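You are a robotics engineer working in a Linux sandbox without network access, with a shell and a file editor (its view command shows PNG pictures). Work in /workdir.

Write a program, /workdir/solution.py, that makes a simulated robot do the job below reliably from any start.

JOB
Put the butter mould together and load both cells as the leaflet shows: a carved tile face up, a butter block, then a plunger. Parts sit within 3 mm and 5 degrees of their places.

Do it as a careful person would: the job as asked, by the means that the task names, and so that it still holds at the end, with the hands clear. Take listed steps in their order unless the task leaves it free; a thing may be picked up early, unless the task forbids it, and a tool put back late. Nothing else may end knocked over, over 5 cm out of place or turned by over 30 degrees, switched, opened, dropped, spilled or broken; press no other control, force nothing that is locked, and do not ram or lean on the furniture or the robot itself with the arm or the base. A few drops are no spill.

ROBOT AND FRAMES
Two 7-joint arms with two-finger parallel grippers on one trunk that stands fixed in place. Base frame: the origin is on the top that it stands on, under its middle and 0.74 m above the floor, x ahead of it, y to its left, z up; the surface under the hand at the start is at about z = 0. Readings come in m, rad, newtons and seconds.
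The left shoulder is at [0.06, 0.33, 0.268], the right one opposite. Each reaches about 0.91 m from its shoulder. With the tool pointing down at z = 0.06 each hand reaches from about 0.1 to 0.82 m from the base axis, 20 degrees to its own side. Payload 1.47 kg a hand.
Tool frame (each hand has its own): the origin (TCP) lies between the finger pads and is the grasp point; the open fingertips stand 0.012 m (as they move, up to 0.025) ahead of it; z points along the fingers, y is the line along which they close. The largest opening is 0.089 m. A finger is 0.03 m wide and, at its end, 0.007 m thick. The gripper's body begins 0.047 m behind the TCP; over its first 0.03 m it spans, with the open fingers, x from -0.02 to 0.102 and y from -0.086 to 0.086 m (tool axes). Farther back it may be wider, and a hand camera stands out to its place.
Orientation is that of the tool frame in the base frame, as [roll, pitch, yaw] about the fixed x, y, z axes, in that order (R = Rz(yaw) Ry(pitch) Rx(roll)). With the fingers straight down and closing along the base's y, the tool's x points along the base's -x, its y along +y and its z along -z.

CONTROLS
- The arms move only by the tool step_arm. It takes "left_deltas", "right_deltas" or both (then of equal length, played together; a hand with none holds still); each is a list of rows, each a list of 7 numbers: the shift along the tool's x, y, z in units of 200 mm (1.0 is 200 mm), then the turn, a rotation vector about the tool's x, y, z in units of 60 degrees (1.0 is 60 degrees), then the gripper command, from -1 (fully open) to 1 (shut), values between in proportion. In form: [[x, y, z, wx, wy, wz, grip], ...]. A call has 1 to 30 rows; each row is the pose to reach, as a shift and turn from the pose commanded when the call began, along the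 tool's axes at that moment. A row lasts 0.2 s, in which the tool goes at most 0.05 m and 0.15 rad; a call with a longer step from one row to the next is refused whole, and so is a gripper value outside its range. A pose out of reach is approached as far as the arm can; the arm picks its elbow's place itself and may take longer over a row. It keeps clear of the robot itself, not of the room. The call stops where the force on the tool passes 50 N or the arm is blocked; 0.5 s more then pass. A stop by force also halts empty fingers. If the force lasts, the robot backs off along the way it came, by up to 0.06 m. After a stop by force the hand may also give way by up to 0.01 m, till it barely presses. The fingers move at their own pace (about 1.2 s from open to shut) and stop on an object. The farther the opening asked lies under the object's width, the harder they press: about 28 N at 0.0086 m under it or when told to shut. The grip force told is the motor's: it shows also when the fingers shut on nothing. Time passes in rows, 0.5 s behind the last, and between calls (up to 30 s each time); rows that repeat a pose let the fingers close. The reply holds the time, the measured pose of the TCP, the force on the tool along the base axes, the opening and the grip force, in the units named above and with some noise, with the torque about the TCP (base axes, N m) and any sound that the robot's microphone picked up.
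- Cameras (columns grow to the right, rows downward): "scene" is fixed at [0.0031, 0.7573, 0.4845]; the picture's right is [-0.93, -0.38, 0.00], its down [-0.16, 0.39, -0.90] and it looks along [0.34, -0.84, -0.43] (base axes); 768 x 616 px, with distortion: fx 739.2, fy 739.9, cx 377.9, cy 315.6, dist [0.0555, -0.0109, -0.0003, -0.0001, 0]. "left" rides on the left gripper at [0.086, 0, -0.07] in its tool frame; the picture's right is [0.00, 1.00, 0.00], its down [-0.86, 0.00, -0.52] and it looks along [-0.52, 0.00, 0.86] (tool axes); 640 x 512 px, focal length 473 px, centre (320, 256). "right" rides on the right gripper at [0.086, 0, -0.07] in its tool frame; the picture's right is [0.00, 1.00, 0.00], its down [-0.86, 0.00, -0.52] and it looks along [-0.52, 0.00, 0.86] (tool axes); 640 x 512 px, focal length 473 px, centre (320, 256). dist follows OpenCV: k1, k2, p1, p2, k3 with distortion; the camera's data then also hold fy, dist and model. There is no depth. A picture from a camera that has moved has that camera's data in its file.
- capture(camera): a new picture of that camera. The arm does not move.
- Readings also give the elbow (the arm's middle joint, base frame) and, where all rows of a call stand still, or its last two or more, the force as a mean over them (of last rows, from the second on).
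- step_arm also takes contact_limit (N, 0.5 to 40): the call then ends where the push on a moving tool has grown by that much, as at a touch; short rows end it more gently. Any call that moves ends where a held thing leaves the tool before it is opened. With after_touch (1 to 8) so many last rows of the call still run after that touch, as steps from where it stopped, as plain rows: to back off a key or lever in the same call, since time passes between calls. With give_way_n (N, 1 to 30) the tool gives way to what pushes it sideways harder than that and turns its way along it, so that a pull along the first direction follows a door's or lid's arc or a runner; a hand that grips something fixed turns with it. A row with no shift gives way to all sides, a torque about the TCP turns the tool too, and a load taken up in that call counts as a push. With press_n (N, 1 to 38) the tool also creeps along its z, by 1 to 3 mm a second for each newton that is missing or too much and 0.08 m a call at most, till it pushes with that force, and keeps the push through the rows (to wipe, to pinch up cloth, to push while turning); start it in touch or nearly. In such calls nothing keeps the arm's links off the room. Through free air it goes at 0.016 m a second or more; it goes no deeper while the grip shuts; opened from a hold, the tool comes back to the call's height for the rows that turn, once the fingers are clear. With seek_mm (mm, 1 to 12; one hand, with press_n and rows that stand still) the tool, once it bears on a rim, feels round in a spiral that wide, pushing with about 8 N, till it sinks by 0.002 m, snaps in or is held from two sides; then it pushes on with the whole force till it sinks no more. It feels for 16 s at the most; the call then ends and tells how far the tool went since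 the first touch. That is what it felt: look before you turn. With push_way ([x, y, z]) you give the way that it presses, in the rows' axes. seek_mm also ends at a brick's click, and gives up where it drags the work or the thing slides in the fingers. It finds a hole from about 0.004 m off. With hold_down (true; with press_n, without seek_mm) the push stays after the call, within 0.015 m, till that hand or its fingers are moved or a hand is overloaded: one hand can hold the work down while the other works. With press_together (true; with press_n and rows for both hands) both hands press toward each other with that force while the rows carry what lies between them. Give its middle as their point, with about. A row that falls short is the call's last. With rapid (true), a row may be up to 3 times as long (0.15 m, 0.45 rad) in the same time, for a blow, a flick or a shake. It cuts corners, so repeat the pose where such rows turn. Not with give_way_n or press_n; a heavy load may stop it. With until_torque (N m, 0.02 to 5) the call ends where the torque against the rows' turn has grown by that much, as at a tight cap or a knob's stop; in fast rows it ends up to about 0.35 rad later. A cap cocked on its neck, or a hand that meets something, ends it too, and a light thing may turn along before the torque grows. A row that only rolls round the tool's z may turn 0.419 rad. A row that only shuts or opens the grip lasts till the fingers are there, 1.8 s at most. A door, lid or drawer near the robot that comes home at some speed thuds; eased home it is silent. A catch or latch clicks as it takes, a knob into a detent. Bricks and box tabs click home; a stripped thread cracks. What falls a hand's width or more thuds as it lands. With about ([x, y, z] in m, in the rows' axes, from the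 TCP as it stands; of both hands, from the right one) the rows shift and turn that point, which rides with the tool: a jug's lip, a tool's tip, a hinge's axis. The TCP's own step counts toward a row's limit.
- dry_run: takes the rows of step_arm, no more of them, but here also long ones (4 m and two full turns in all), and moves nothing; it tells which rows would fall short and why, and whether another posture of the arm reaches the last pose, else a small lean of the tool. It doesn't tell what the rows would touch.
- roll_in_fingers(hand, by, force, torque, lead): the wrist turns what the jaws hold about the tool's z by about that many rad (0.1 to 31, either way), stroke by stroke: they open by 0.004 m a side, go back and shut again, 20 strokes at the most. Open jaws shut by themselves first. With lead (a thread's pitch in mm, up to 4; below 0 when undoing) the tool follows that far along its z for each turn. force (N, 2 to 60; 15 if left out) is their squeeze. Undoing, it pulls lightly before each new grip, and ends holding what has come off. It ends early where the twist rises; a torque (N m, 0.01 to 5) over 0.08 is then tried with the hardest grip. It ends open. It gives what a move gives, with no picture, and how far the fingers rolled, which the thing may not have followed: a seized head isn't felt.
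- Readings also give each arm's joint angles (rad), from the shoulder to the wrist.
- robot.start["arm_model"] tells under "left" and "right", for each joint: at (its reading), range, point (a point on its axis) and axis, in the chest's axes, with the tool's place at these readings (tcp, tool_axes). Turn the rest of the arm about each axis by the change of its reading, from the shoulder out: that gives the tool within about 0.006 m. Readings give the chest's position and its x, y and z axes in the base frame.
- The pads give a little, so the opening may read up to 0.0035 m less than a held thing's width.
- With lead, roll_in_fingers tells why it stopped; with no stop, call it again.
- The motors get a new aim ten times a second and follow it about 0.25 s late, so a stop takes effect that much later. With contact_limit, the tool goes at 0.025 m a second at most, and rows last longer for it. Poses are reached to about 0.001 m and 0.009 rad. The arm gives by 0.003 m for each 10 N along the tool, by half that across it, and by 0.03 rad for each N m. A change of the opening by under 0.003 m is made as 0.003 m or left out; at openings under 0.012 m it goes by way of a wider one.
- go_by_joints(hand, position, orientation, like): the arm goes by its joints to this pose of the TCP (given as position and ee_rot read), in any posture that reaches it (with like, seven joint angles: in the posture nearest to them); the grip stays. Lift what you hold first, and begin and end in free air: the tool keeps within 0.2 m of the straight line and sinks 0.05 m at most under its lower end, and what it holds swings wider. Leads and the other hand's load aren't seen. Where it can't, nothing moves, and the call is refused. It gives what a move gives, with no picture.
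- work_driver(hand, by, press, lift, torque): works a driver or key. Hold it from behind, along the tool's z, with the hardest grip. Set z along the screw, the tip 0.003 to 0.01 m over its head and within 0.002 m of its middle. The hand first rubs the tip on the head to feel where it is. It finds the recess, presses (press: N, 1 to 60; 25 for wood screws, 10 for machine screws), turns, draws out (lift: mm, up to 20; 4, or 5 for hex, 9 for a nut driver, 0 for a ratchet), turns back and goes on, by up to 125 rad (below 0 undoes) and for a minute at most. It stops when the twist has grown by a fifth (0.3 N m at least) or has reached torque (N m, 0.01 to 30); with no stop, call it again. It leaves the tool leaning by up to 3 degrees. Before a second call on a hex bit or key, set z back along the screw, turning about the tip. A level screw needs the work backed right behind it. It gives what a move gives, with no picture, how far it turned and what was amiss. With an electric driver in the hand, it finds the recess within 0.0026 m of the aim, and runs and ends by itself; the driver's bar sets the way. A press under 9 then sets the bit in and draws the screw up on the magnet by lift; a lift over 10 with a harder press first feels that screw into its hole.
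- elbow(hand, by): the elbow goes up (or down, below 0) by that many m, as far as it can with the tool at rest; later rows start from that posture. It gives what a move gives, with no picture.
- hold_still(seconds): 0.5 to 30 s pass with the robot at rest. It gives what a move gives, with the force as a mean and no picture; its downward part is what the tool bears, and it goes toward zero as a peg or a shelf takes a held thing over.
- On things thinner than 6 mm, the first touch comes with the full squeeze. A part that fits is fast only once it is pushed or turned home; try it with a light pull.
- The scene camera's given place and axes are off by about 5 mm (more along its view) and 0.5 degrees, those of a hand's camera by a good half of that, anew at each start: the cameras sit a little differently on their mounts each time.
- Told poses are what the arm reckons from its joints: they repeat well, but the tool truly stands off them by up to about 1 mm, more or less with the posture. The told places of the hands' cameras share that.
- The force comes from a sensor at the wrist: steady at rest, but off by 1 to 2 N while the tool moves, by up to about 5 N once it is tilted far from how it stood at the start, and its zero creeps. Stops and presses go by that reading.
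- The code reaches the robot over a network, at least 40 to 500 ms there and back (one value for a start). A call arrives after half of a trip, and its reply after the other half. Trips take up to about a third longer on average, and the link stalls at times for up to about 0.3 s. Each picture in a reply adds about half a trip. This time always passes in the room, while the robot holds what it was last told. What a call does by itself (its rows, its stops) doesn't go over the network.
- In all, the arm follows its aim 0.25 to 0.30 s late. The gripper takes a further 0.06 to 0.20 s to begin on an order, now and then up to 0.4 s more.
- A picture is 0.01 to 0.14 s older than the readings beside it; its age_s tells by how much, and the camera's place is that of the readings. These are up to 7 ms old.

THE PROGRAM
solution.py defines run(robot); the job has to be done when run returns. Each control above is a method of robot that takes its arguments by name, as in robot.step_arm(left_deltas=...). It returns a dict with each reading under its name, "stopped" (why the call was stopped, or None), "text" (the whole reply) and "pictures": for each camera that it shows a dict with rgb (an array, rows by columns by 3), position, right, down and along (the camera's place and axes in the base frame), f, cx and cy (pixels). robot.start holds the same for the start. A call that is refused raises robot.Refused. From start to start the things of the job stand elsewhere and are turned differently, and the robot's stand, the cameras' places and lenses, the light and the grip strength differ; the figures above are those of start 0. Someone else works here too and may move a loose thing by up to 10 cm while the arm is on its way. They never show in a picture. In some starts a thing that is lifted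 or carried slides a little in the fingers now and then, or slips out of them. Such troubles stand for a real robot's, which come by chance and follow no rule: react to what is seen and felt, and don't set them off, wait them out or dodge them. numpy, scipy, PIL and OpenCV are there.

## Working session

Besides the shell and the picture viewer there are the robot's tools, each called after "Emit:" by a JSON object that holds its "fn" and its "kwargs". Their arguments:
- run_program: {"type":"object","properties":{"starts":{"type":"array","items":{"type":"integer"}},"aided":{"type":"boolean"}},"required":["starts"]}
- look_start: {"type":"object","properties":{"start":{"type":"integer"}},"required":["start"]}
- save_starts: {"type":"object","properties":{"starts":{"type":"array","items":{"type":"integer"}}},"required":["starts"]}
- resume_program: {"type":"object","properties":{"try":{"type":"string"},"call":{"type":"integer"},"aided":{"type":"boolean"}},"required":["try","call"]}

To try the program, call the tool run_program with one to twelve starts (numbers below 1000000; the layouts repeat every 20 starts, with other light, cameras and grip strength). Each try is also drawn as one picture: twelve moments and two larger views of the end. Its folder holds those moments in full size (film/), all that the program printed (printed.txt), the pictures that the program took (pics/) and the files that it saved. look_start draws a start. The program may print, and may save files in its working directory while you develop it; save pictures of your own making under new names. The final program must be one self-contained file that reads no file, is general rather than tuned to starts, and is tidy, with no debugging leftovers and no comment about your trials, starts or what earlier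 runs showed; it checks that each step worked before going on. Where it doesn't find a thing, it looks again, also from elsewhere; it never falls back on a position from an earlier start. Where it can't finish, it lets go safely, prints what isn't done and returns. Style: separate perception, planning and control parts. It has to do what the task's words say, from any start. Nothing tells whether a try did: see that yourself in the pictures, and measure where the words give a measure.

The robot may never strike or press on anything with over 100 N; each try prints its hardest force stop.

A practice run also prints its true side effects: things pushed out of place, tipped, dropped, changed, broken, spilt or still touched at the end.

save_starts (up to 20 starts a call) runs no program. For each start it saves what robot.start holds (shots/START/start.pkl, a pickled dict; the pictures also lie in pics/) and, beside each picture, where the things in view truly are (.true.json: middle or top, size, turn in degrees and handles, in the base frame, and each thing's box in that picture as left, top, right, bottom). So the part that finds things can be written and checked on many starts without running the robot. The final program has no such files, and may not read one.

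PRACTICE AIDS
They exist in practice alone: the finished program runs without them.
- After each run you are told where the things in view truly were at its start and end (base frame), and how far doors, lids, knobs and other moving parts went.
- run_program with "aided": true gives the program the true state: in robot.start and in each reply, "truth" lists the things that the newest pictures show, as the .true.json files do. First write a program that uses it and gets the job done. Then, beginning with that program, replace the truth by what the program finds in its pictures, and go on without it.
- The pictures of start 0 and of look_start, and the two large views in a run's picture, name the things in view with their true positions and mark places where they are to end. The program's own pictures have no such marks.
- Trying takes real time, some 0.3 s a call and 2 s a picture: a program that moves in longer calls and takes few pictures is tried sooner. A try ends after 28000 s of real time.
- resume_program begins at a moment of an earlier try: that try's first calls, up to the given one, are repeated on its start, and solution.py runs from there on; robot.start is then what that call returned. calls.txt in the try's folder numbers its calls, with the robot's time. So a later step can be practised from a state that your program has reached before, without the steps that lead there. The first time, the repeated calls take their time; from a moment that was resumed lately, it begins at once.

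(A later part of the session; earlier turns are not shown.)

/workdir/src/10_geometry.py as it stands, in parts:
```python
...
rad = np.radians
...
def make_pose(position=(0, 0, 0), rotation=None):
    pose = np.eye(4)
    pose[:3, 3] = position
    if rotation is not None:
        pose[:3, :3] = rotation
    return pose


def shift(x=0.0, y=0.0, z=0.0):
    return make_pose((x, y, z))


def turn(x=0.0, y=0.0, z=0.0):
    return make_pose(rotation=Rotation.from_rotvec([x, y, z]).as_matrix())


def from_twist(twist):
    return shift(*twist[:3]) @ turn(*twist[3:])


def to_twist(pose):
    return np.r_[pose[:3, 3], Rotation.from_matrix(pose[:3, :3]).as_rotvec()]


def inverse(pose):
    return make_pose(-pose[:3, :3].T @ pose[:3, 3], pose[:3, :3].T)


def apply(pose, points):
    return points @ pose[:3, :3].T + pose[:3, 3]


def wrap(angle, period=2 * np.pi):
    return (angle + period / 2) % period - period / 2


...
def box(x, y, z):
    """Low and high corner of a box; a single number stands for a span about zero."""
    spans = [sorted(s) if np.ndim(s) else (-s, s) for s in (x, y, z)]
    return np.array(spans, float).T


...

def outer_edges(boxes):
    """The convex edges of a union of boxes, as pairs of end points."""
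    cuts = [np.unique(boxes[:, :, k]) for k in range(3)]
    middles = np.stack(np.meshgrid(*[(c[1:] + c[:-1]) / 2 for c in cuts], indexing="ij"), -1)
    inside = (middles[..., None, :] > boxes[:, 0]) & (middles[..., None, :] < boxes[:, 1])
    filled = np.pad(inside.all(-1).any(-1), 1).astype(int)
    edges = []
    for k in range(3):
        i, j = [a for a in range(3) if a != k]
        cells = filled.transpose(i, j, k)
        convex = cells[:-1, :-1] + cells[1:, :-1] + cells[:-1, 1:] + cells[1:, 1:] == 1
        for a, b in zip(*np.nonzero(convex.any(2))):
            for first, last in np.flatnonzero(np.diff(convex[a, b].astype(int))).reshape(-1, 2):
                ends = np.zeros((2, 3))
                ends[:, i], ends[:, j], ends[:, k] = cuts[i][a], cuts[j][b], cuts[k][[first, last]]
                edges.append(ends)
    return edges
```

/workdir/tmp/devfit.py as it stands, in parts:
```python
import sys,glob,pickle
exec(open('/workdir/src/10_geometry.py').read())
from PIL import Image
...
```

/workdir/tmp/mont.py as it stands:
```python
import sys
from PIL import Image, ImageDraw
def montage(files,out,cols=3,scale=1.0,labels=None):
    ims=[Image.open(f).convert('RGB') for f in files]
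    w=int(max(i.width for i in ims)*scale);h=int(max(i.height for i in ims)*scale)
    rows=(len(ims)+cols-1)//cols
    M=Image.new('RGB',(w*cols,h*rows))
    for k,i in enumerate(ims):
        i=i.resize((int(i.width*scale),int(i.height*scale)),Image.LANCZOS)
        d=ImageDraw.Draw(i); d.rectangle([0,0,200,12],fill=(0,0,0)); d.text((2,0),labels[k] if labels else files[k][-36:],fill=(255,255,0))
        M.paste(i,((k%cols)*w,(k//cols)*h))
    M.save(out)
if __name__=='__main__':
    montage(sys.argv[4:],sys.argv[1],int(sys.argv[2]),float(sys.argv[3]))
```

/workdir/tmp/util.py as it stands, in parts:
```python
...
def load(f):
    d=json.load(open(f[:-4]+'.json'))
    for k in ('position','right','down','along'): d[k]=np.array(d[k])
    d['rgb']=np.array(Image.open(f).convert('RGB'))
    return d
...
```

View /workdir/tmp/m1.png

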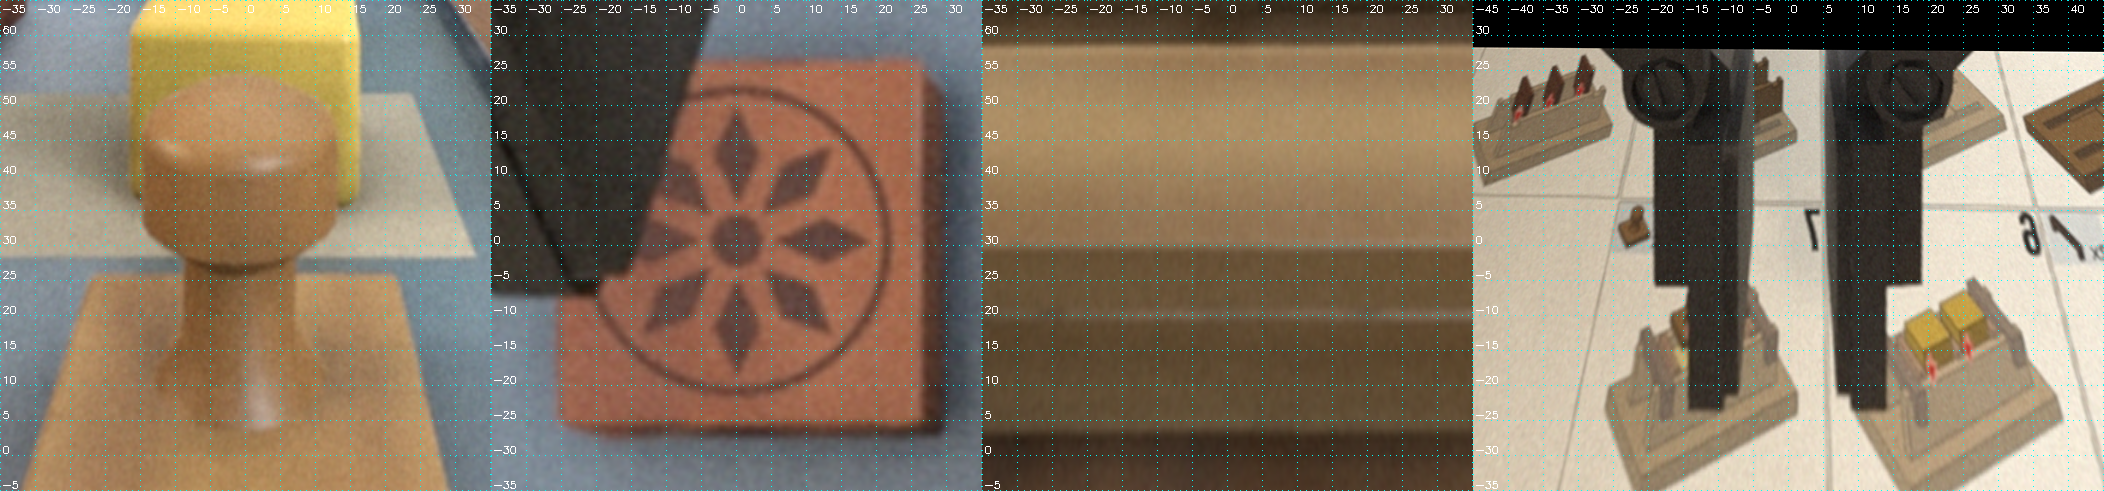

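```bash
cd /workdir; python3 - <<'E'
s=open('src/10_geometry.py').read()
i=s.index('def outer_edges')
s=s[:i]+'''def outer_edges(boxes, inset):
    """The convex edges of a union of boxes as pairs of end points, moved inward by the inset."""
    cuts = [np.unique(boxes[:, :, k]) for k in range(3)]
    middles = np.stack(np.meshgrid(*[(c[1:] + c[:-1]) / 2 for c in cuts], indexing="ij"), -1)
    inside = (middles[..., None, :] > boxes[:, 0]) & (middles[..., None, :] < boxes[:, 1])
    filled = np.pad(inside.all(-1).any(-1), 1).astype(int)
    edges = []
    for k in range(3):
        i, j = [a for a in range(3) if a != k]
        cells = filled.transpose(i, j, k)
        around = {(-1, -1): cells[:-1, :-1], (1, -1): cells[1:, :-1],
                  (-1, 1): cells[:-1, 1:], (1, 1): cells[1:, 1:]}
        alone = sum(around.values()) == 1
        for (di, dj), solid in around.items():
            convex = solid * alone
            for a, b in zip(*np.nonzero(convex.any(2))):
                for run_ends in np.flatnonzero(np.diff(convex[a, b])).reshape(-1, 2):
                    ends = np.zeros((2, 3))
                    ends[:, i], ends[:, j] = cuts[i][a] + di * inset, cuts[j][b] + dj * inset
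                    ends[:, k] = cuts[k][run_ends]
                    edges.append(ends)
    return edges


def box_distance(points, boxes):
    """Signed distance from each point to the nearest of the boxes."""
    outside = np.maximum(boxes[:, 0] - points[:, None], points[:, None] - boxes[:, 1])
    return (np.linalg.norm(np.maximum(outside, 0), axis=2) + np.minimum(outside.max(2), 0)).min(1)


def fill_boxes(boxes, spacing):
    """A grid of points through each of the boxes, corners included."""
    grids = []
    for low, high in boxes:
        lines = [np.linspace(a, b, int(np.ceil((b - a) / spacing)) + 1) for a, b in zip(low, high)]
        grids.append(np.stack(np.meshgrid(*lines), -1).reshape(-1, 3))
    return np.vstack(grids)
'''
open('src/10_geometry.py','w').write(s)
E
cat > src/20_kit.py <<'E'


# ------------------------------------------------------------------- the kit

class Shape:
    """A part as boxes about the middle of its underside, with short pieces of its edges."""

    def __init__(self, name, boxes, symmetry, colour, rounding=0.5, knob=(), spacing=4.0):
        self.name, self.symmetry, self.colour = name, symmetry, np.array(colour)
        self.inset = 0.3 * rounding
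        self.boxes = np.array(list(boxes) + list(knob))
        self.low, self.high = self.boxes[:, 0].min(0), self.boxes[:, 1].max(0)
        self.centre = (self.low + self.high) / 2
        self.body = fill_boxes(self.boxes, 8.0)
        points, spans = [], []
        for a, b in outer_edges(np.array(boxes), self.inset):
            length = np.linalg.norm(b - a)
            way, usable = (b - a) / length, length - 2 * (0.3 + rounding)
            count = max(1, round(usable / spacing))
            for k in range(count):
                points.append((a + b) / 2 + way * usable * ((k + 0.5) / count - 0.5))
                spans.append(way * usable / count / 2)
        self.points, self.spans = np.array(points), np.array(spans)


def mirrored(boxes, axis):
    boxes = np.array(boxes)
    other = boxes.copy()
    other[:, :, axis] = -boxes[:, ::-1, axis]
    return [*boxes, *other]


BASE = Shape("base", [box(125, 70, (0, 20)), box(106, 27.5, (0, 26)), box(5.8, 27.5, (0, 30)),
                      *mirrored([box(125, (42.5, 70), (0, 30))], 1),
                      *mirrored([box((106, 125), 70, (0, 30)), box((60.2, 106), 27.5, (0, 30))], 0)],
             np.pi, (0, 0), rounding=0.0, spacing=5.0)
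WALL = Shape("long wall", [box(105, (-7, 3), (0, 68)), box(78.2, (-7, 3), (0, 76)),
                           *mirrored([box((5.7, 60.3), 7, (0, 76)), box((71.7, 78.2), 7, (0, 76)),
                                      box((71.7, 105), 7, (0, 68)), box((96, 105), 7, (0, 76))], 0)],
             2 * np.pi, (0, 0))
BOARD = Shape("cross board", [box(31, 5, (0, 74))], np.pi, (0, 0), rounding=0.7)
YOKE = Shape("yoke", [box(53.5, 8, (22, 36)), *mirrored([box((43.2, 53.5), 8, (0, 36))], 0)], np.pi, (0, 0))
TILE = Shape("carved tile", [box(26, 26, (0, 16))], np.pi / 2, (0, 0))
BUTTER = Shape("butter block", [box(25, 25, (0, 40))], np.pi / 2, (0, 0), rounding=3.0)
PLUNGER = Shape("plunger", [box(26, 26, (0, 12))], np.pi / 2, (0, 0), rounding=0.8,
                knob=[box(9, 9, (12, 35)), box(14, 14, (35, 52))])
KIT = {BASE: 1, TILE: 2, WALL: 2, BOARD: 3, YOKE: 2, BUTTER: 2, PLUNGER: 2}
TRAY_FLOOR = 4.0


class Thing:
    """One part of the kit and where it was last seen."""

    def __init__(self, shape, pose):
        self.shape, self.pose = shape, pose

    @property
    def centre(self):
        return apply(self.pose, self.shape.centre)


FULL_OPENING = 88.7


def fingertip_reach(opening):
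    """How far the fingertips stand ahead of the TCP; they swing on 55 mm links."""
    return np.sqrt(55.0 ** 2 - (opening / 2 - 8.9) ** 2) - 30.0


def finger_boxes(opening):
    tip, inner = fingertip_reach(opening), opening / 2
    return np.array(mirrored([box(15.5, (inner, inner + 7), (tip - 17, tip)),
                              box(15.5, (inner, inner + 12), (tip - 40, tip - 17)),
                              box(18, (inner, inner + 20), (tip - 55, tip - 40))], 1))
E
cat > tmp/build.sh <<'E'
#!/bin/bash
cd /workdir; cat src/[0-9]*.py "$@" > solution.py; python3 -c "import ast;ast.parse(open('solution.py').read())"; wc -l solution.py
E
chmod +x tmp/build.sh
cat > src/50_control.py <<'E'


# ------------------------------------------------------------------- control

class Arm:
    """Moves one hand. Rows count from the commanded pose, so an estimate of that is kept."""

    STEP, SWING, ROWS = 40.0, 0.13, 30

    def __init__(self, robot, side):
        self.robot, self.side = robot, side
        self.sign = 1 if side == "left" else -1
        self.shoulder = np.array([60.0, 330.0 * self.sign])
        self.reading = robot.start
        self.aim, self.aim_weight = self.pose, 1
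        self.opening_asked = FULL_OPENING
        self.camera = Camera(robot.start["pictures"][side], self.pose)

    @property
    def pose(self):
        rotation = Rotation.from_euler("xyz", self.reading[self.side + "_ee_rot"]).as_matrix()
        return make_pose(1000 * np.array(self.reading[self.side + "_position"]), rotation)

    @property
    def opening(self):
        return 1000 * self.reading[self.side + "_grip_width"]

    @property
    def force(self):
        return np.array(self.reading[self.side + "_contact_force"])

    def azimuth(self, position):
        way = np.asarray(position)[:2] - self.shoulder
        return np.arctan2(way[1], way[0])

    def wrist_for(self, pose):
        """Turn of the wrist that a pose needs: 0 to 2 pi between the last joint's two stops."""
        return (self.sign * (heading_of(pose) - self.azimuth(pose[:3, 3])) + rad(15)) % (2 * np.pi) - rad(15)

    def wrist_now(self):
        joint = self.reading[self.side + "_joint angles"][6] + np.pi
        return joint + wrap(self.wrist_for(self.pose) - joint)

    def play(self, poses, **options):
        """Goes through the poses, one a row; tells why it was stopped, or None."""
        grip = float(np.clip(1 - 2 * self.opening_asked / FULL_OPENING, -1, 1))
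        for first in range(0, len(poses), self.ROWS):
            chunk = poses[first:first + self.ROWS]
            twists = [to_twist(inverse(self.aim) @ pose) for pose in chunk]
            rows = [[*(t[:3] / 200).tolist(), *(t[3:] / rad(60)).tolist(), grip] for t in twists]
            self.reading = self.robot.step_arm(**{self.side + "_deltas": rows}, **options)
            if self.reading["stopped"]:
                self.aim, self.aim_weight = self.pose, 0
                return self.reading["stopped"]
            self.aim = chunk[-1]
        return None

    def line(self, goal, step=None, wrist=None):
        """Poses along the straight way to the goal; the wrist keeps between its stops."""
        start = self.aim
        swing = wrap(heading_of(goal) - heading_of(start))
        if wrist is not None:
            rough = (self.sign * (wrist - self.wrist_now())
                     + self.azimuth(goal[:3, 3]) - self.azimuth(start[:3, 3]))
            swing = rough + wrap(swing - rough)
        lean = Rotation.from_matrix((inverse(turn(z=swing) @ start) @ goal)[:3, :3]).as_rotvec()
        way = goal[:3, 3] - start[:3, 3]
        count = int(max(np.linalg.norm(way) / (step or self.STEP),
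                        (abs(swing) + np.linalg.norm(lean)) / self.SWING)) + 1
        return [make_pose(start[:3, 3] + s * way, (turn(z=s * swing) @ start @ turn(*(s * lean)))[:3, :3])
                for s in np.arange(1, count + 1) / count]

    def move(self, goal, step=None, wrist=None):
        """A move through free air; tells whether the goal was reached."""
        for _ in range(2):
            poses = self.line(goal, step, wrist)
            for first in range(0, len(poses), 18):
                last = [goal] if first + 18 >= len(poses) else []
                if self.play(poses[first:first + 18] + last):
                    return False
            miss = to_twist(inverse(self.aim) @ self.pose)
            if np.linalg.norm(miss[:3]) < 3 and np.linalg.norm(miss[3:]) < rad(1.5):
                self.aim_weight = min(self.aim_weight + 1, 6)
                self.aim = self.aim @ from_twist(miss / self.aim_weight)
                return True
            print('short', self.side, goal[:3, 3].round(), miss.round(2), self.reading[self.side + "_joint angles"])  #DBG
            self.aim, self.aim_weight = self.pose, 0
        return False

    def travel(self, goal):
        return self.move(goal, wrist=self.wrist_for(goal))

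    def set_opening(self, opening):
        self.opening_asked = opening
        self.play([self.aim] * 2)

    def picture(self):
        data = self.robot.capture(camera=self.side)
        DBG.picture(self, data)  #DBG
        return Picture(data["pictures"][self.side], self.camera, self.opening)
E
cat > src/40_planning.py <<'E'


# ------------------------------------------------------------------ planning

FINGERS_DOWN = turn(y=np.pi)


def hand_pose(position, heading, lean=0.0):
    """The hand pointing down, its camera looking toward the heading, its fingers leaning that way."""
    return shift(*position) @ turn(z=heading) @ turn(y=-lean) @ FINGERS_DOWN


def heading_of(pose):
    return np.arctan2(-pose[0, 1], pose[1, 1])


def viewpoint(camera, target, distance, heading, slant):
    """The hand's pose from which its camera sees the target at that distance and slant."""
    along = camera.mount[:3, 2]
    hand = hand_pose((0, 0, 0), heading, slant - np.arctan2(-along[0], along[2]))
    return shift(*(np.asarray(target) - apply(hand @ camera.mount, np.array([0, 0, distance])))) @ hand
E
cat > src/30_perception.py <<'E'


# ---------------------------------------------------------------- perception

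def camera_pose(data):
    axes = np.array([data["right"], data["down"], data["along"]], float).T
    return make_pose(1000 * np.array(data["position"]), Rotation.from_matrix(axes).as_matrix())


class Camera:
    """A hand's camera: its place on the tool as told, and as calibrated."""

    def __init__(self, data, tool):
        self.told_mount = inverse(tool) @ camera_pose(data)
        self.mount = self.told_mount


class Picture:
    def __init__(self, data, camera, opening):
        self.camera, self.opening = camera, opening
        self.tool = camera_pose(data) @ inverse(camera.told_mount)
E
cat > tmp/dbg.py <<'E'


import pickle, time
class _Dbg:
    n = 0; t0 = time.time(); tag = ''; save = True
    def picture(self, arm, data):
        d = dict(data['pictures'][arm.side]); d['side'] = arm.side; d['opening'] = arm.opening; d['truth'] = data.get('truth'); d['tag'] = self.tag
        d['told_mount'] = arm.camera.told_mount; d['mount'] = arm.camera.mount
        self.n += 1
        if self.save:
            d['rgb'] = cv2.imencode('.png', d['rgb'])[1]
            pickle.dump(d, open(f'p{self.n:03d}.pkl', 'wb'))
DBG = _Dbg()
E
cat > tmp/run_survey.py <<'E'

def run(robot):
    L, R = Arm(robot, 'left'), Arm(robot, 'right')
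    t = time.time(); a = np.random.rand(600, 600); [a @ a for _ in range(20)]; import os; print('cpu', time.time() - t, os.cpu_count(), os.getcwd())
    for arm, ys in ((R, (-500,)), (L, (400, 210, 30)), (L, ()), (R, (-320, -130))):
        if not ys:
            L.travel(hand_pose((300, 380, 300), rad(90)))
        for y in ys:
            ok = arm.travel(viewpoint(arm.camera, (330, y, 0), 430, arm.sign * rad(90), 0))
            arm.picture()
            print(arm.side, y, ok, arm.reading[arm.side + '_joint angles'], np.degrees(arm.wrist_for(arm.pose)).round(), np.degrees(arm.wrist_now()).round())
E
tmp/build.sh tmp/dbg.py tmp/run_survey.py
```

```text
354 solution.py
```

Emit:
{"fn": "run_program", "kwargs": {"starts": [25,36], "aided": true}}

```text
start 25: the program ran to its end; ended at 30 s after 15 calls; force stops 0; side effects: none; picture: runs/007_start25/film.png
truly, at the start (base frame, m): mould base middle [0.265, 0.098, 0.015], turned -172.0 degrees; long mould wall middle [0.363, 0.368, 0.042], turned -96.0 degrees; long mould wall middle [0.313, 0.373, 0.042], turned 84.0 degrees; cross board middle [0.218, 0.372, 0.041], turned -96.0 degrees; cross board middle [0.213, 0.322, 0.041], turned -96.0 degrees; cross board middle [0.208, 0.273, 0.041], turned -96.0 degrees; mould yoke middle [0.237, 0.486, 0.022], turned -96.0 degrees; mould yoke middle [0.231, 0.431, 0.022], turned -96.0 degrees; carved tile middle [0.351, -0.133, 0.012], turned -84.0 degrees; butter block middle [0.354, -0.228, 0.024], turned -91.0 degrees; butter plunger middle [0.357, -0.323, 0.03], turned -88.0 degrees; carved tile middle [0.201, -0.134, 0.012], turned 93.0 degrees; butter block middle [0.222, -0.214, 0.024], turned 53.0 degrees; butter plunger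 middle [0.247, -0.326, 0.03], turned -83.0 degrees; mould leaflet middle [0.602, 0.041, 0.133], turned -81.0 degrees; yellow t-shirt middle [0.26, 0.702, 0.022], its own corners (two of the hem, then the upper outer ends) [[0.283, 0.651, 0.003], [0.254, 0.706, 0.002], [0.322, 0.734, 0.001], [0.145, 0.658, 0.002]], the middle of its top edge [0.225, 0.747, 0.002], 22% lying open
truly, at the end (base frame, m): mould base middle [0.265, 0.098, 0.015], turned -172.0 degrees; long mould wall middle [0.363, 0.368, 0.042], turned -96.0 degrees; long mould wall middle [0.313, 0.373, 0.042], turned 84.0 degrees; cross board middle [0.218, 0.372, 0.041], turned -96.0 degrees; cross board middle [0.213, 0.322, 0.041], turned -96.0 degrees; cross board middle [0.208, 0.273, 0.041], turned -96.0 degrees; mould yoke middle [0.237, 0.486, 0.022], turned -96.0 degrees; mould yoke middle [0.231, 0.431, 0.022], turned -96.0 degrees; carved tile middle [0.351, -0.133, 0.012], turned -84.0 degrees; butter block middle [0.354, -0.228, 0.024], turned -91.0 degrees; butter plunger middle [0.357, -0.323, 0.03], turned -88.0 degrees; carved tile middle [0.201, -0.134, 0.012], turned 93.0 degrees; butter block middle [0.222, -0.214, 0.024], turned 53.0 degrees; butter plunger middle [0.247, -0.326, 0.03], turned -83.0 degrees; wall tray middle [0.278, 0.376, 0.006], turned -96.0 degrees; print tray middle [0.299, -0.23, 0.006], turned -88.0 degrees
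cpu 0.17080235481262207 2 /workdir/runs/007_start25
right -500 True [-0.127, -0.194, -0.707, 1.937, 0.25, 1.752, -2.372] 52.0 52.0
left 400 True [0.466, -0.735, -0.867, 2.197, -0.009, 1.602, -1.789] 68.0 68.0
left 210 True [0.494, -0.824, -0.447, 2.477, 0.218, 1.351, -1.443] 107.0 107.0
left 30 True [0.681, -0.606, -0.124, 2.442, 0.447, 1.038, -1.18] 134.0 134.0
right -320 True [-0.073, -0.621, -0.339, 2.342, 0.316, 1.578, -1.93] 84.0 84.0
right -130 True [0.075, -0.726, 0.063, 2.477, 0.597, 1.36, -1.569] 121.0 121.0

start 36: the program ran to its end; ended at 29 s after 15 calls; force stops 0; side effects: none; picture: runs/007_start36/film.png
truly, at the start (base frame, m): mould base middle [0.311, -0.145, 0.015], turned -81.0 degrees; long mould wall middle [0.451, 0.161, 0.042], turned -89.0 degrees; long mould wall middle [0.401, 0.16, 0.042], turned 91.0 degrees; cross board middle [0.307, 0.148, 0.041], turned -89.0 degrees; cross board middle [0.307, 0.098, 0.041], turned -89.0 degrees; cross board middle [0.308, 0.048, 0.041], turned -89.0 degrees; mould yoke middle [0.313, 0.263, 0.022], turned -89.0 degrees; mould yoke middle [0.313, 0.208, 0.022], turned -89.0 degrees; carved tile middle [0.415, -0.385, 0.012], turned -86.0 degrees; butter block middle [0.415, -0.48, 0.024], turned -93.0 degrees; butter plunger middle [0.415, -0.575, 0.03], turned -90.0 degrees; carved tile middle [0.305, -0.385, 0.012], turned -95.0 degrees; butter block middle [0.17, -0.493, 0.02], turned 31.0 degrees; butter plunger middle [0.305, -0.575, 0.03], turned -85.0 degrees; wall tray middle [0.366, 0.159, 0.006], turned -89.0 degrees; mould leaflet middle [0.645, -0.169, 0.133], turned -98.0 degrees
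truly, at the end (base frame, m): mould base middle [0.311, -0.145, 0.015], turned -81.0 degrees; long mould wall middle [0.451, 0.161, 0.042], turned -89.0 degrees; long mould wall middle [0.401, 0.16, 0.042], turned 91.0 degrees; cross board middle [0.307, 0.148, 0.041], turned -89.0 degrees; cross board middle [0.307, 0.098, 0.041], turned -89.0 degrees; cross board middle [0.308, 0.048, 0.041], turned -89.0 degrees; mould yoke middle [0.313, 0.263, 0.022], turned -89.0 degrees; mould yoke middle [0.313, 0.208, 0.022], turned -89.0 degrees; carved tile middle [0.415, -0.385, 0.012], turned -86.0 degrees; butter block middle [0.415, -0.48, 0.024], turned -93.0 degrees; butter plunger middle [0.415, -0.575, 0.03], turned -90.0 degrees; carved tile middle [0.305, -0.385, 0.012], turned -95.0 degrees; butter block middle [0.17, -0.493, 0.02], turned 31.0 degrees; butter plunger middle [0.305, -0.575, 0.03], turned -85.0 degrees; yellow t-shirt middle [0.31, 0.452, 0.022], its own corners (two of the hem, then the upper outer ends) [[0.333, 0.401, 0.003], [0.304, 0.456, 0.002], [0.372, 0.484, 0.001], [0.195, 0.408, 0.002]], the middle of its top edge [0.275, 0.497, 0.002], 22% lying open; wall tray middle [0.366, 0.159, 0.006], turned -89.0 degrees
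cpu 0.16687750816345215 2 /workdir/runs/007_start36
right -500 True [0.274, -0.314, -1.021, 1.943, 0.15, 1.723, -2.255] 52.0 52.0
left 400 True [0.122, -0.543, -0.665, 2.196, 0.168, 1.627, -2.007] 68.0 68.0
left 210 True [0.199, -0.754, -0.244, 2.47, 0.382, 1.412, -1.614] 107.0 107.0
left 30 True [0.374, -0.609, 0.115, 2.431, 0.613, 1.122, -1.311] 134.0 134.0
right -320 True [0.185, -0.689, -0.518, 2.347, 0.208, 1.538, -1.799] 84.0 84.0
right -130 True [0.333, -0.73, -0.119, 2.485, 0.468, 1.278, -1.447] 121.0 121.0
```

```bash
cd /workdir; sed -i '/cpu/d; /print(arm.side/d' tmp/run_survey.py; tmp/build.sh tmp/dbg.py tmp/run_survey.py
```

```text
352 solution.py
```

Emit:
{"fn": "run_program", "kwargs": {"starts": [9,19,14,15,17,31,43,62], "aided": true}}

```text
start 9: the program ran to its end; ended at 19 s after 13 calls; force stops 0; side effects: none; picture: runs/008_start9/film.png
truly, at the start (base frame, m): mould base middle [0.322, 0.031, 0.015], turned 91.0 degrees; long mould wall middle [0.366, 0.347, 0.042], turned -84.0 degrees; long mould wall middle [0.316, 0.342, 0.042], turned 96.0 degrees; cross board middle [0.223, 0.321, 0.041], turned -84.0 degrees; cross board middle [0.228, 0.272, 0.041], turned -84.0 degrees; cross board middle [0.234, 0.222, 0.041], turned -84.0 degrees; mould yoke middle [0.218, 0.436, 0.022], turned -84.0 degrees; mould yoke middle [0.224, 0.382, 0.022], turned -84.0 degrees; carved tile middle [0.365, -0.185, 0.012], turned -86.0 degrees; butter block middle [0.365, -0.28, 0.024], turned -93.0 degrees; butter plunger middle [0.365, -0.375, 0.03], turned -90.0 degrees; carved tile middle [0.259, -0.225, 0.012], turned -97.0 degrees; mould leaflet middle [0.581, 0.136, 0.133], turned -90.0 degrees; wall tray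 middle [0.281, 0.338, 0.006], turned -84.0 degrees; print tray middle [0.31, -0.28, 0.006], turned -90.0 degrees
truly, at the end (base frame, m): mould base middle [0.322, 0.031, 0.015], turned 91.0 degrees; long mould wall middle [0.366, 0.347, 0.042], turned -84.0 degrees; long mould wall middle [0.316, 0.342, 0.042], turned 96.0 degrees; cross board middle [0.223, 0.321, 0.041], turned -84.0 degrees; cross board middle [0.228, 0.272, 0.041], turned -84.0 degrees; cross board middle [0.234, 0.222, 0.041], turned -84.0 degrees; mould yoke middle [0.218, 0.436, 0.022], turned -84.0 degrees; mould yoke middle [0.224, 0.382, 0.022], turned -84.0 degrees; carved tile middle [0.365, -0.185, 0.012], turned -86.0 degrees; butter block middle [0.365, -0.28, 0.024], turned -93.0 degrees; butter plunger middle [0.365, -0.375, 0.03], turned -90.0 degrees; carved tile middle [0.259, -0.225, 0.012], turned -97.0 degrees; butter block middle [0.155, -0.247, 0.02], turned -173.0 degrees; butter plunger middle [0.255, -0.375, 0.03], turned -85.0 degrees; wall tray middle [0.281, 0.338, 0.006], turned -84.0 degrees; print tray middle [0.31, -0.28, 0.006], turned -90.0 degrees

start 19: the program ran to its end; ended at 26 s after 15 calls; force stops 0; side effects: none; picture: runs/008_start19/film.png
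truly, at the start (base frame, m): mould base middle [0.402, -0.12, 0.015], turned -178.0 degrees; long mould wall middle [0.436, 0.194, 0.042], turned -77.0 degrees; long mould wall middle [0.387, 0.182, 0.042], turned 103.0 degrees; cross board middle [0.297, 0.151, 0.041], turned -77.0 degrees; cross board middle [0.308, 0.102, 0.041], turned -77.0 degrees; cross board middle [0.32, 0.053, 0.041], turned -77.0 degrees; mould yoke middle [0.278, 0.265, 0.022], turned -77.0 degrees; mould yoke middle [0.291, 0.211, 0.022], turned -77.0 degrees; carved tile middle [0.413, -0.334, 0.012], turned -84.0 degrees; butter block middle [0.416, -0.429, 0.024], turned -91.0 degrees; butter plunger middle [0.419, -0.524, 0.03], turned -88.0 degrees; carved tile middle [0.303, -0.337, 0.012], turned -93.0 degrees; butter block middle [0.283, -0.428, 0.024], turned -17.0 degrees; butter plunger middle [0.309, -0.527, 0.03], turned -83.0 degrees; mould leaflet middle [0.679, -0.088, 0.133], turned -90.0 degrees; print tray middle [0.361, -0.43, 0.006], turned -88.0 degrees
truly, at the end (base frame, m): mould base middle [0.402, -0.12, 0.015], turned -178.0 degrees; long mould wall middle [0.436, 0.194, 0.042], turned -77.0 degrees; long mould wall middle [0.387, 0.182, 0.042], turned 103.0 degrees; cross board middle [0.297, 0.151, 0.041], turned -77.0 degrees; cross board middle [0.308, 0.102, 0.041], turned -77.0 degrees; cross board middle [0.32, 0.053, 0.041], turned -77.0 degrees; mould yoke middle [0.278, 0.265, 0.022], turned -77.0 degrees; mould yoke middle [0.291, 0.211, 0.022], turned -77.0 degrees; carved tile middle [0.413, -0.334, 0.012], turned -84.0 degrees; butter block middle [0.416, -0.429, 0.024], turned -91.0 degrees; butter plunger middle [0.419, -0.524, 0.03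], turned -88.0 degrees; carved tile middle [0.303, -0.337, 0.012], turned -93.0 degrees; butter block middle [0.283, -0.428, 0.024], turned -17.0 degrees; butter plunger middle [0.309, -0.527, 0.03], turned -83.0 degrees; wall tray middle [0.353, 0.174, 0.006], turned -77.0 degrees; print tray middle [0.361, -0.43, 0.006], turned -88.0 degrees

start 14: the program ran to its end; ended at 19 s after 13 calls; force stops 0; side effects: none; picture: runs/008_start14/film.png
truly, at the start (base frame, m): mould base middle [0.359, -0.068, 0.015], turned 168.0 degrees; long mould wall middle [0.428, 0.231, 0.042], turned -103.0 degrees; long mould wall middle [0.379, 0.243, 0.042], turned 77.0 degrees; cross board middle [0.284, 0.255, 0.041], turned -103.0 degrees; cross board middle [0.273, 0.206, 0.041], turned -103.0 degrees; cross board middle [0.261, 0.157, 0.041], turned -103.0 degrees; mould yoke middle [0.318, 0.365, 0.022], turned -103.0 degrees; mould yoke middle [0.306, 0.311, 0.022], turned -103.0 degrees; carved tile middle [0.434, -0.264, 0.012], turned -89.0 degrees; butter block middle [0.43, -0.359, 0.024], turned -96.0 degrees; butter plunger middle [0.425, -0.453, 0.03], turned -93.0 degrees; carved tile middle [0.294, -0.283, 0.012], turned 0.0 degrees; butter block middle [0.183, -0.454, 0.02], turned 138.0 degrees; butter plunger middle [0.315, -0.448, 0.03], turned -88.0 degrees; print tray middle [0.375, -0.356, 0.006], turned -93.0 degrees; mould leaflet middle [0.687, -0.188, 0.133], turned -94.0 degrees
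truly, at the end (base frame, m): mould base middle [0.359, -0.068, 0.015], turned 168.0 degrees; long mould wall middle [0.428, 0.231, 0.042], turned -103.0 degrees; long mould wall middle [0.379, 0.243, 0.042], turned 77.0 degrees; cross board middle [0.284, 0.255, 0.041], turned -103.0 degrees; cross board middle [0.273, 0.206, 0.041], turned -103.0 degrees; cross board middle [0.261, 0.157, 0.041], turned -103.0 degrees; mould yoke middle [0.318, 0.365, 0.022], turned -103.0 degrees; mould yoke middle [0.306, 0.311, 0.022], turned -103.0 degrees; carved tile middle [0.434, -0.264, 0.012], turned -89.0 degrees; butter block middle [0.43, -0.359, 0.024], turned -96.0 degrees; butter plunger middle [0.425, -0.453, 0.03], turned -93.0 degrees; carved tile middle [0.294, -0.283, 0.012], turned 0.0 degrees; butter block middle [0.183, -0.454, 0.02], turned 138.0 degrees; butter plunger middle [0.315, -0.448, 0.03], turned -88.0 degrees; yellow t-shirt middle [0.31, 0.552, 0.022], its own corners (two of the hem, then the upper outer ends) [[0.333, 0.501, 0.003], [0.304, 0.556, 0.002], [0.372, 0.584, 0.001], [0.195, 0.508, 0.002]], the middle of its top edge [0.275, 0.597, 0.002], 22% lying open; wall tray middle [0.345, 0.251, 0.006], turned -103.0 degrees

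start 15: the program ran to its end; ended at 19 s after 13 calls; force stops 0; side effects: none; picture: runs/008_start15/film.png
truly, at the start (base frame, m): mould base middle [0.406, -0.079, 0.015], turned -87.0 degrees; long mould wall middle [0.452, 0.255, 0.042], turned -82.0 degrees; long mould wall middle [0.402, 0.249, 0.042], turned 98.0 degrees; cross board middle [0.31, 0.226, 0.041], turned -82.0 degrees; cross board middle [0.316, 0.177, 0.041], turned -82.0 degrees; cross board middle [0.323, 0.127, 0.041], turned -82.0 degrees; mould yoke middle [0.302, 0.341, 0.022], turned -82.0 degrees; mould yoke middle [0.309, 0.287, 0.022], turned -82.0 degrees; carved tile middle [0.413, -0.292, 0.012], turned -84.0 degrees; butter block middle [0.416, -0.387, 0.024], turned -91.0 degrees; butter plunger middle [0.419, -0.482, 0.03], turned -88.0 degrees; carved tile middle [0.203, -0.426, 0.008], turned -165.0 degrees; butter block middle [0.294, -0.38, 0.024], turned 6.0 degrees; butter plunger middle [0.309, -0.486, 0.03], turned -83.0 degrees; wall tray middle [0.368, 0.244, 0.006], turned -82.0 degrees; print tray middle [0.361, -0.389, 0.006], turned -88.0 degrees
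truly, at the end (base frame, m): mould base middle [0.406, -0.079, 0.015], turned -87.0 degrees; long mould wall middle [0.452, 0.255, 0.042], turned -82.0 degrees; long mould wall middle [0.402, 0.249, 0.042], turned 98.0 degrees; cross board middle [0.31, 0.226, 0.041], turned -82.0 degrees; cross board middle [0.316, 0.177, 0.041], turned -82.0 degrees; cross board middle [0.323, 0.127, 0.041], turned -82.0 degrees; mould yoke middle [0.302, 0.341, 0.022], turned -82.0 degrees; mould yoke middle [0.309, 0.287, 0.022], turned -82.0 degrees; carved tile middle [0.413, -0.292, 0.012], turned -84.0 degrees; butter block middle [0.416, -0.387, 0.024], turned -91.0 degrees; butter plunger middle [0.419, -0.482, 0.03], turned -88.0 degrees; carved tile middle [0.203, -0.426, 0.008], turned -165.0 degrees; butter block middle [0.294, -0.38, 0.024], turned 6.0 degrees; butter plunger middle [0.309, -0.486, 0.03], turned -83.0 degrees; yellow t-shirt middle [0.31, 0.552, 0.022], its own corners (two of the hem, then the upper outer ends) [[0.333, 0.501, 0.003], [0.304, 0.556, 0.002], [0.372, 0.584, 0.001], [0.195, 0.508, 0.002]], the middle of its top edge [0.275, 0.597, 0.002], 22% lying open; wall tray middle [0.368, 0.244, 0.006], turned -82.0 degrees

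start 17: the program ran to its end; ended at 21 s after 13 calls; force stops 0; side effects: none; picture: runs/008_start17/film.png
truly, at the start (base frame, m): mould base middle [0.353, -0.064, 0.015], turned -20.0 degrees; long mould wall middle [0.438, 0.259, 0.042], turned -80.0 degrees; long mould wall middle [0.389, 0.251, 0.042], turned 100.0 degrees; cross board middle [0.297, 0.224, 0.041], turned -80.0 degrees; cross board middle [0.306, 0.175, 0.041], turned -80.0 degrees; cross board middle [0.314, 0.126, 0.041], turned -80.0 degrees; mould yoke middle [0.285, 0.339, 0.022], turned -80.0 degrees; mould yoke middle [0.294, 0.285, 0.022], turned -80.0 degrees; carved tile middle [0.415, -0.285, 0.012], turned -86.0 degrees; butter block middle [0.415, -0.38, 0.024], turned -93.0 degrees; butter plunger middle [0.415, -0.475, 0.03], turned -90.0 degrees; carved tile middle [0.302, -0.377, 0.012], turned -26.0 degrees; butter block middle [0.174, -0.452, 0.02], turned -136.0 degrees; butter plunger middle [0.305, -0.475, 0.03], turned -85.0 degrees; wall tray middle [0.354, 0.245, 0.006], turned -80.0 degrees; print tray middle [0.36, -0.38, 0.006], turned -90.0 degrees
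truly, at the end (base frame, m): mould base middle [0.353, -0.064, 0.015], turned -20.0 degrees; long mould wall middle [0.438, 0.259, 0.042], turned -80.0 degrees; long mould wall middle [0.389, 0.251, 0.042], turned 100.0 degrees; cross board middle [0.297, 0.224, 0.041], turned -80.0 degrees; cross board middle [0.306, 0.175, 0.041], turned -80.0 degrees; cross board middle [0.314, 0.126, 0.041], turned -80.0 degrees; mould yoke middle [0.285, 0.339, 0.022], turned -80.0 degrees; mould yoke middle [0.294, 0.285, 0.022], turned -80.0 degrees; carved tile middle [0.415, -0.285, 0.012], turned -86.0 degrees; butter block middle [0.415, -0.38, 0.024], turned -93.0 degrees; butter plunger middle [0.415, -0.475, 0.03], turned -90.0 degrees; carved tile middle [0.302, -0.377, 0.012], turned -26.0 degrees; butter block middle [0.174, -0.452, 0.02], turned -136.0 degrees; butter plunger middle [0.305, -0.475, 0.03], turned -85.0 degrees; yellow t-shirt middle [0.31, 0.552, 0.022], its own corners (two of the hem, then the upper outer ends) [[0.333, 0.501, 0.003], [0.304, 0.556, 0.002], [0.372, 0.584, 0.001], [0.195, 0.508, 0.002]], the middle of its top edge [0.275, 0.597, 0.002], 22% lying open; wall tray middle [0.354, 0.245, 0.006], turned -80.0 degrees

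start 31: the program ran to its end; ended at 27 s after 15 calls; force stops 0; side effects: none; picture: runs/008_start31/film.png
truly, at the start (base frame, m): mould base middle [0.224, 0.073, 0.015], turned -159.0 degrees; long mould wall middle [0.334, 0.365, 0.042], turned -88.0 degrees; long mould wall middle [0.284, 0.364, 0.042], turned 92.0 degrees; cross board middle [0.189, 0.351, 0.041], turned -88.0 degrees; cross board middle [0.191, 0.301, 0.041], turned -88.0 degrees; cross board middle [0.192, 0.251, 0.041], turned -88.0 degrees; mould yoke middle [0.194, 0.467, 0.022], turned -88.0 degrees; mould yoke middle [0.196, 0.412, 0.022], turned -88.0 degrees; carved tile middle [0.319, -0.138, 0.012], turned -89.0 degrees; butter block middle [0.315, -0.233, 0.024], turned -96.0 degrees; butter plunger middle [0.31, -0.328, 0.03], turned -93.0 degrees; carved tile middle [0.21, -0.132, 0.012], turned -98.0 degrees; butter block middle [0.181, -0.235, 0.024], turned 167.0 degrees; butter plunger middle [0.2, -0.322, 0.03], turned -88.0 degrees; yellow t-shirt middle [0.21, 0.702, 0.022], its own corners (two of the hem, then the upper outer ends) [[0.233, 0.651, 0.003], [0.204, 0.706, 0.002], [0.272, 0.734, 0.001], [0.095, 0.658, 0.002]], the middle of its top edge [0.175, 0.747, 0.002], 22% lying open; mould leaflet middle [0.557, 0.075, 0.133], turned -87.0 degrees
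truly, at the end (base frame, m): mould base middle [0.224, 0.073, 0.015], turned -159.0 degrees; long mould wall middle [0.334, 0.365, 0.042], turned -88.0 degrees; long mould wall middle [0.284, 0.364, 0.042], turned 92.0 degrees; cross board middle [0.189, 0.351, 0.041], turned -88.0 degrees; cross board middle [0.191, 0.301, 0.041], turned -88.0 degrees; cross board middle [0.192, 0.251, 0.041], turned -88.0 degrees; mould yoke middle [0.194, 0.467, 0.022], turned -88.0 degrees; mould yoke middle [0.196, 0.412, 0.022], turned -88.0 degrees; carved tile middle [0.319, -0.138, 0.012], turned -89.0 degrees; butter block middle [0.315, -0.233, 0.024], turned -96.0 degrees; butter plunger middle [0.31, -0.328, 0.03], turned -93.0 degrees; carved tile middle [0.21, -0.132, 0.012], turned -98.0 degrees; butter block middle [0.181, -0.235, 0.024], turned 167.0 degrees; butter plunger middle [0.2, -0.322, 0.03], turned -88.0 degrees; wall tray middle [0.249, 0.363, 0.006], turned -88.0 degrees; print tray middle [0.26, -0.23, 0.006], turned -93.0 degrees

start 43: the program ran to its end; ended at 27 s after 15 calls; force stops 0; side effects: none; picture: runs/008_start43/film.png
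truly, at the start (base frame, m): mould base middle [0.33, -0.08, 0.015], turned -164.0 degrees; long mould wall middle [0.44, 0.211, 0.042], turned -86.0 degrees; long mould wall middle [0.39, 0.207, 0.042], turned 94.0 degrees; cross board middle [0.296, 0.19, 0.041], turned -86.0 degrees; cross board middle [0.3, 0.14, 0.041], turned -86.0 degrees; cross board middle [0.304, 0.09, 0.041], turned -86.0 degrees; mould yoke middle [0.295, 0.305, 0.022], turned -86.0 degrees; mould yoke middle [0.3, 0.25, 0.022], turned -86.0 degrees; carved tile middle [0.401, -0.292, 0.012], turned -80.0 degrees; butter block middle [0.411, -0.387, 0.024], turned -87.0 degrees; butter plunger middle [0.421, -0.481, 0.03], turned -84.0 degrees; carved tile middle [0.292, -0.304, 0.012], turned -89.0 degrees; butter block middle [0.302, -0.399, 0.024], turned -80.0 degrees; butter plunger middle [0.312, -0.493, 0.03], turned -79.0 degrees; print tray middle [0.356, -0.393, 0.006], turned -84.0 degrees; wall tray middle [0.355, 0.205, 0.006], turned -86.0 degrees
truly, at the end (base frame, m): mould base middle [0.33, -0.08, 0.015], turned -164.0 degrees; long mould wall middle [0.44, 0.211, 0.042], turned -86.0 degrees; long mould wall middle [0.39, 0.207, 0.042], turned 94.0 degrees; cross board middle [0.296, 0.19, 0.041], turned -86.0 degrees; cross board middle [0.3, 0.14, 0.041], turned -86.0 degrees; cross board middle [0.304, 0.09, 0.041], turned -86.0 degrees; mould yoke middle [0.295, 0.305, 0.022], turned -86.0 degrees; mould yoke middle [0.3, 0.25, 0.022], turned -86.0 degrees; carved tile middle [0.401, -0.292, 0.012], turned -80.0 degrees; butter block middle [0.411, -0.387, 0.024], turned -87.0 degrees; butter plunger middle [0.421, -0.481, 0.03], turned -84.0 degrees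; carved tile middle [0.292, -0.304, 0.012], turned -89.0 degrees; butter block middle [0.302, -0.399, 0.024], turned -80.0 degrees; butter plunger middle [0.312, -0.493, 0.03], turned -79.0 degrees; yellow t-shirt middle [0.31, 0.552, 0.022], its own corners (two of the hem, then the upper outer ends) [[0.333, 0.501, 0.003], [0.304, 0.556, 0.002], [0.372, 0.584, 0.001], [0.195, 0.508, 0.002]], the middle of its top edge [0.275, 0.597, 0.002], 22% lying open; wall tray middle [0.355, 0.205, 0.006], turned -86.0 degrees

start 62: the program ran to its end; ended at 20 s after 13 calls; force stops 0; side effects: none; picture: runs/008_start62/film.png
truly, at the start (base frame, m): mould base middle [0.368, -0.063, 0.015], turned -18.0 degrees; long mould wall middle [0.443, 0.229, 0.042], turned -89.0 degrees; long mould wall middle [0.393, 0.229, 0.042], turned 91.0 degrees; cross board middle [0.298, 0.218, 0.041], turned -89.0 degrees; cross board middle [0.299, 0.168, 0.041], turned -89.0 degrees; cross board middle [0.299, 0.118, 0.041], turned -89.0 degrees; mould yoke middle [0.305, 0.333, 0.022], turned -89.0 degrees; mould yoke middle [0.305, 0.278, 0.022], turned -89.0 degrees; carved tile middle [0.415, -0.28, 0.012], turned -85.0 degrees; butter block middle [0.418, -0.375, 0.024], turned -92.0 degrees; butter plunger middle [0.42, -0.47, 0.03], turned -89.0 degrees; carved tile middle [0.305, -0.282, 0.012], turned -94.0 degrees; butter block middle [0.308, -0.377, 0.024], turned -85.0 degrees; butter plunger middle [0.31, -0.472, 0.03], turned -84.0 degrees; wall tray middle [0.358, 0.228, 0.006], turned -89.0 degrees; print tray middle [0.363, -0.376, 0.006], turned -89.0 degrees
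truly, at the end (base frame, m): mould base middle [0.368, -0.063, 0.015], turned -18.0 degrees; long mould wall middle [0.443, 0.229, 0.042], turned -89.0 degrees; long mould wall middle [0.393, 0.229, 0.042], turned 91.0 degrees; cross board middle [0.298, 0.218, 0.041], turned -89.0 degrees; cross board middle [0.299, 0.168, 0.041], turned -89.0 degrees; cross board middle [0.299, 0.118, 0.041], turned -89.0 degrees; mould yoke middle [0.305, 0.333, 0.022], turned -89.0 degrees; mould yoke middle [0.305, 0.278, 0.022], turned -89.0 degrees; carved tile middle [0.415, -0.28, 0.012], turned -85.0 degrees; butter block middle [0.418, -0.375, 0.024], turned -92.0 degrees; butter plunger middle [0.42, -0.47, 0.03], turned -89.0 degrees; carved tile middle [0.305, -0.282, 0.012], turned -94.0 degrees; butter block middle [0.308, -0.377, 0.024], turned -85.0 degrees; butter plunger middle [0.31, -0.472, 0.03], turned -84.0 degrees; yellow t-shirt middle [0.31, 0.552, 0.022], its own corners (two of the hem, then the upper outer ends) [[0.333, 0.501, 0.003], [0.304, 0.556, 0.002], [0.372, 0.584, 0.001], [0.195, 0.508, 0.002]], the middle of its top edge [0.275, 0.597, 0.002], 22% lying open; wall tray middle [0.358, 0.228, 0.006], turned -89.0 degrees
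```

```bash
cd /workdir; python3 - <<'E'
import sys,glob,pickle,cv2; sys.path.insert(0,'tmp')
from PIL import Image
from mont import montage
out=[];lab=[]
for r in sorted(glob.glob('runs/00[78]_*')):
    for n in (3,6):
        d=pickle.load(open(f'{r}/p{n:03d}.pkl','rb')); k=len(out)
        Image.fromarray(cv2.imdecode(d['rgb'],1)).save(f'tmp/e{k}.png'); out.append(f'tmp/e{k}.png'); lab.append(r[5:])
montage(out,'tmp/m1.png',5,0.55,lab)
E
```

```text
(no output)
```

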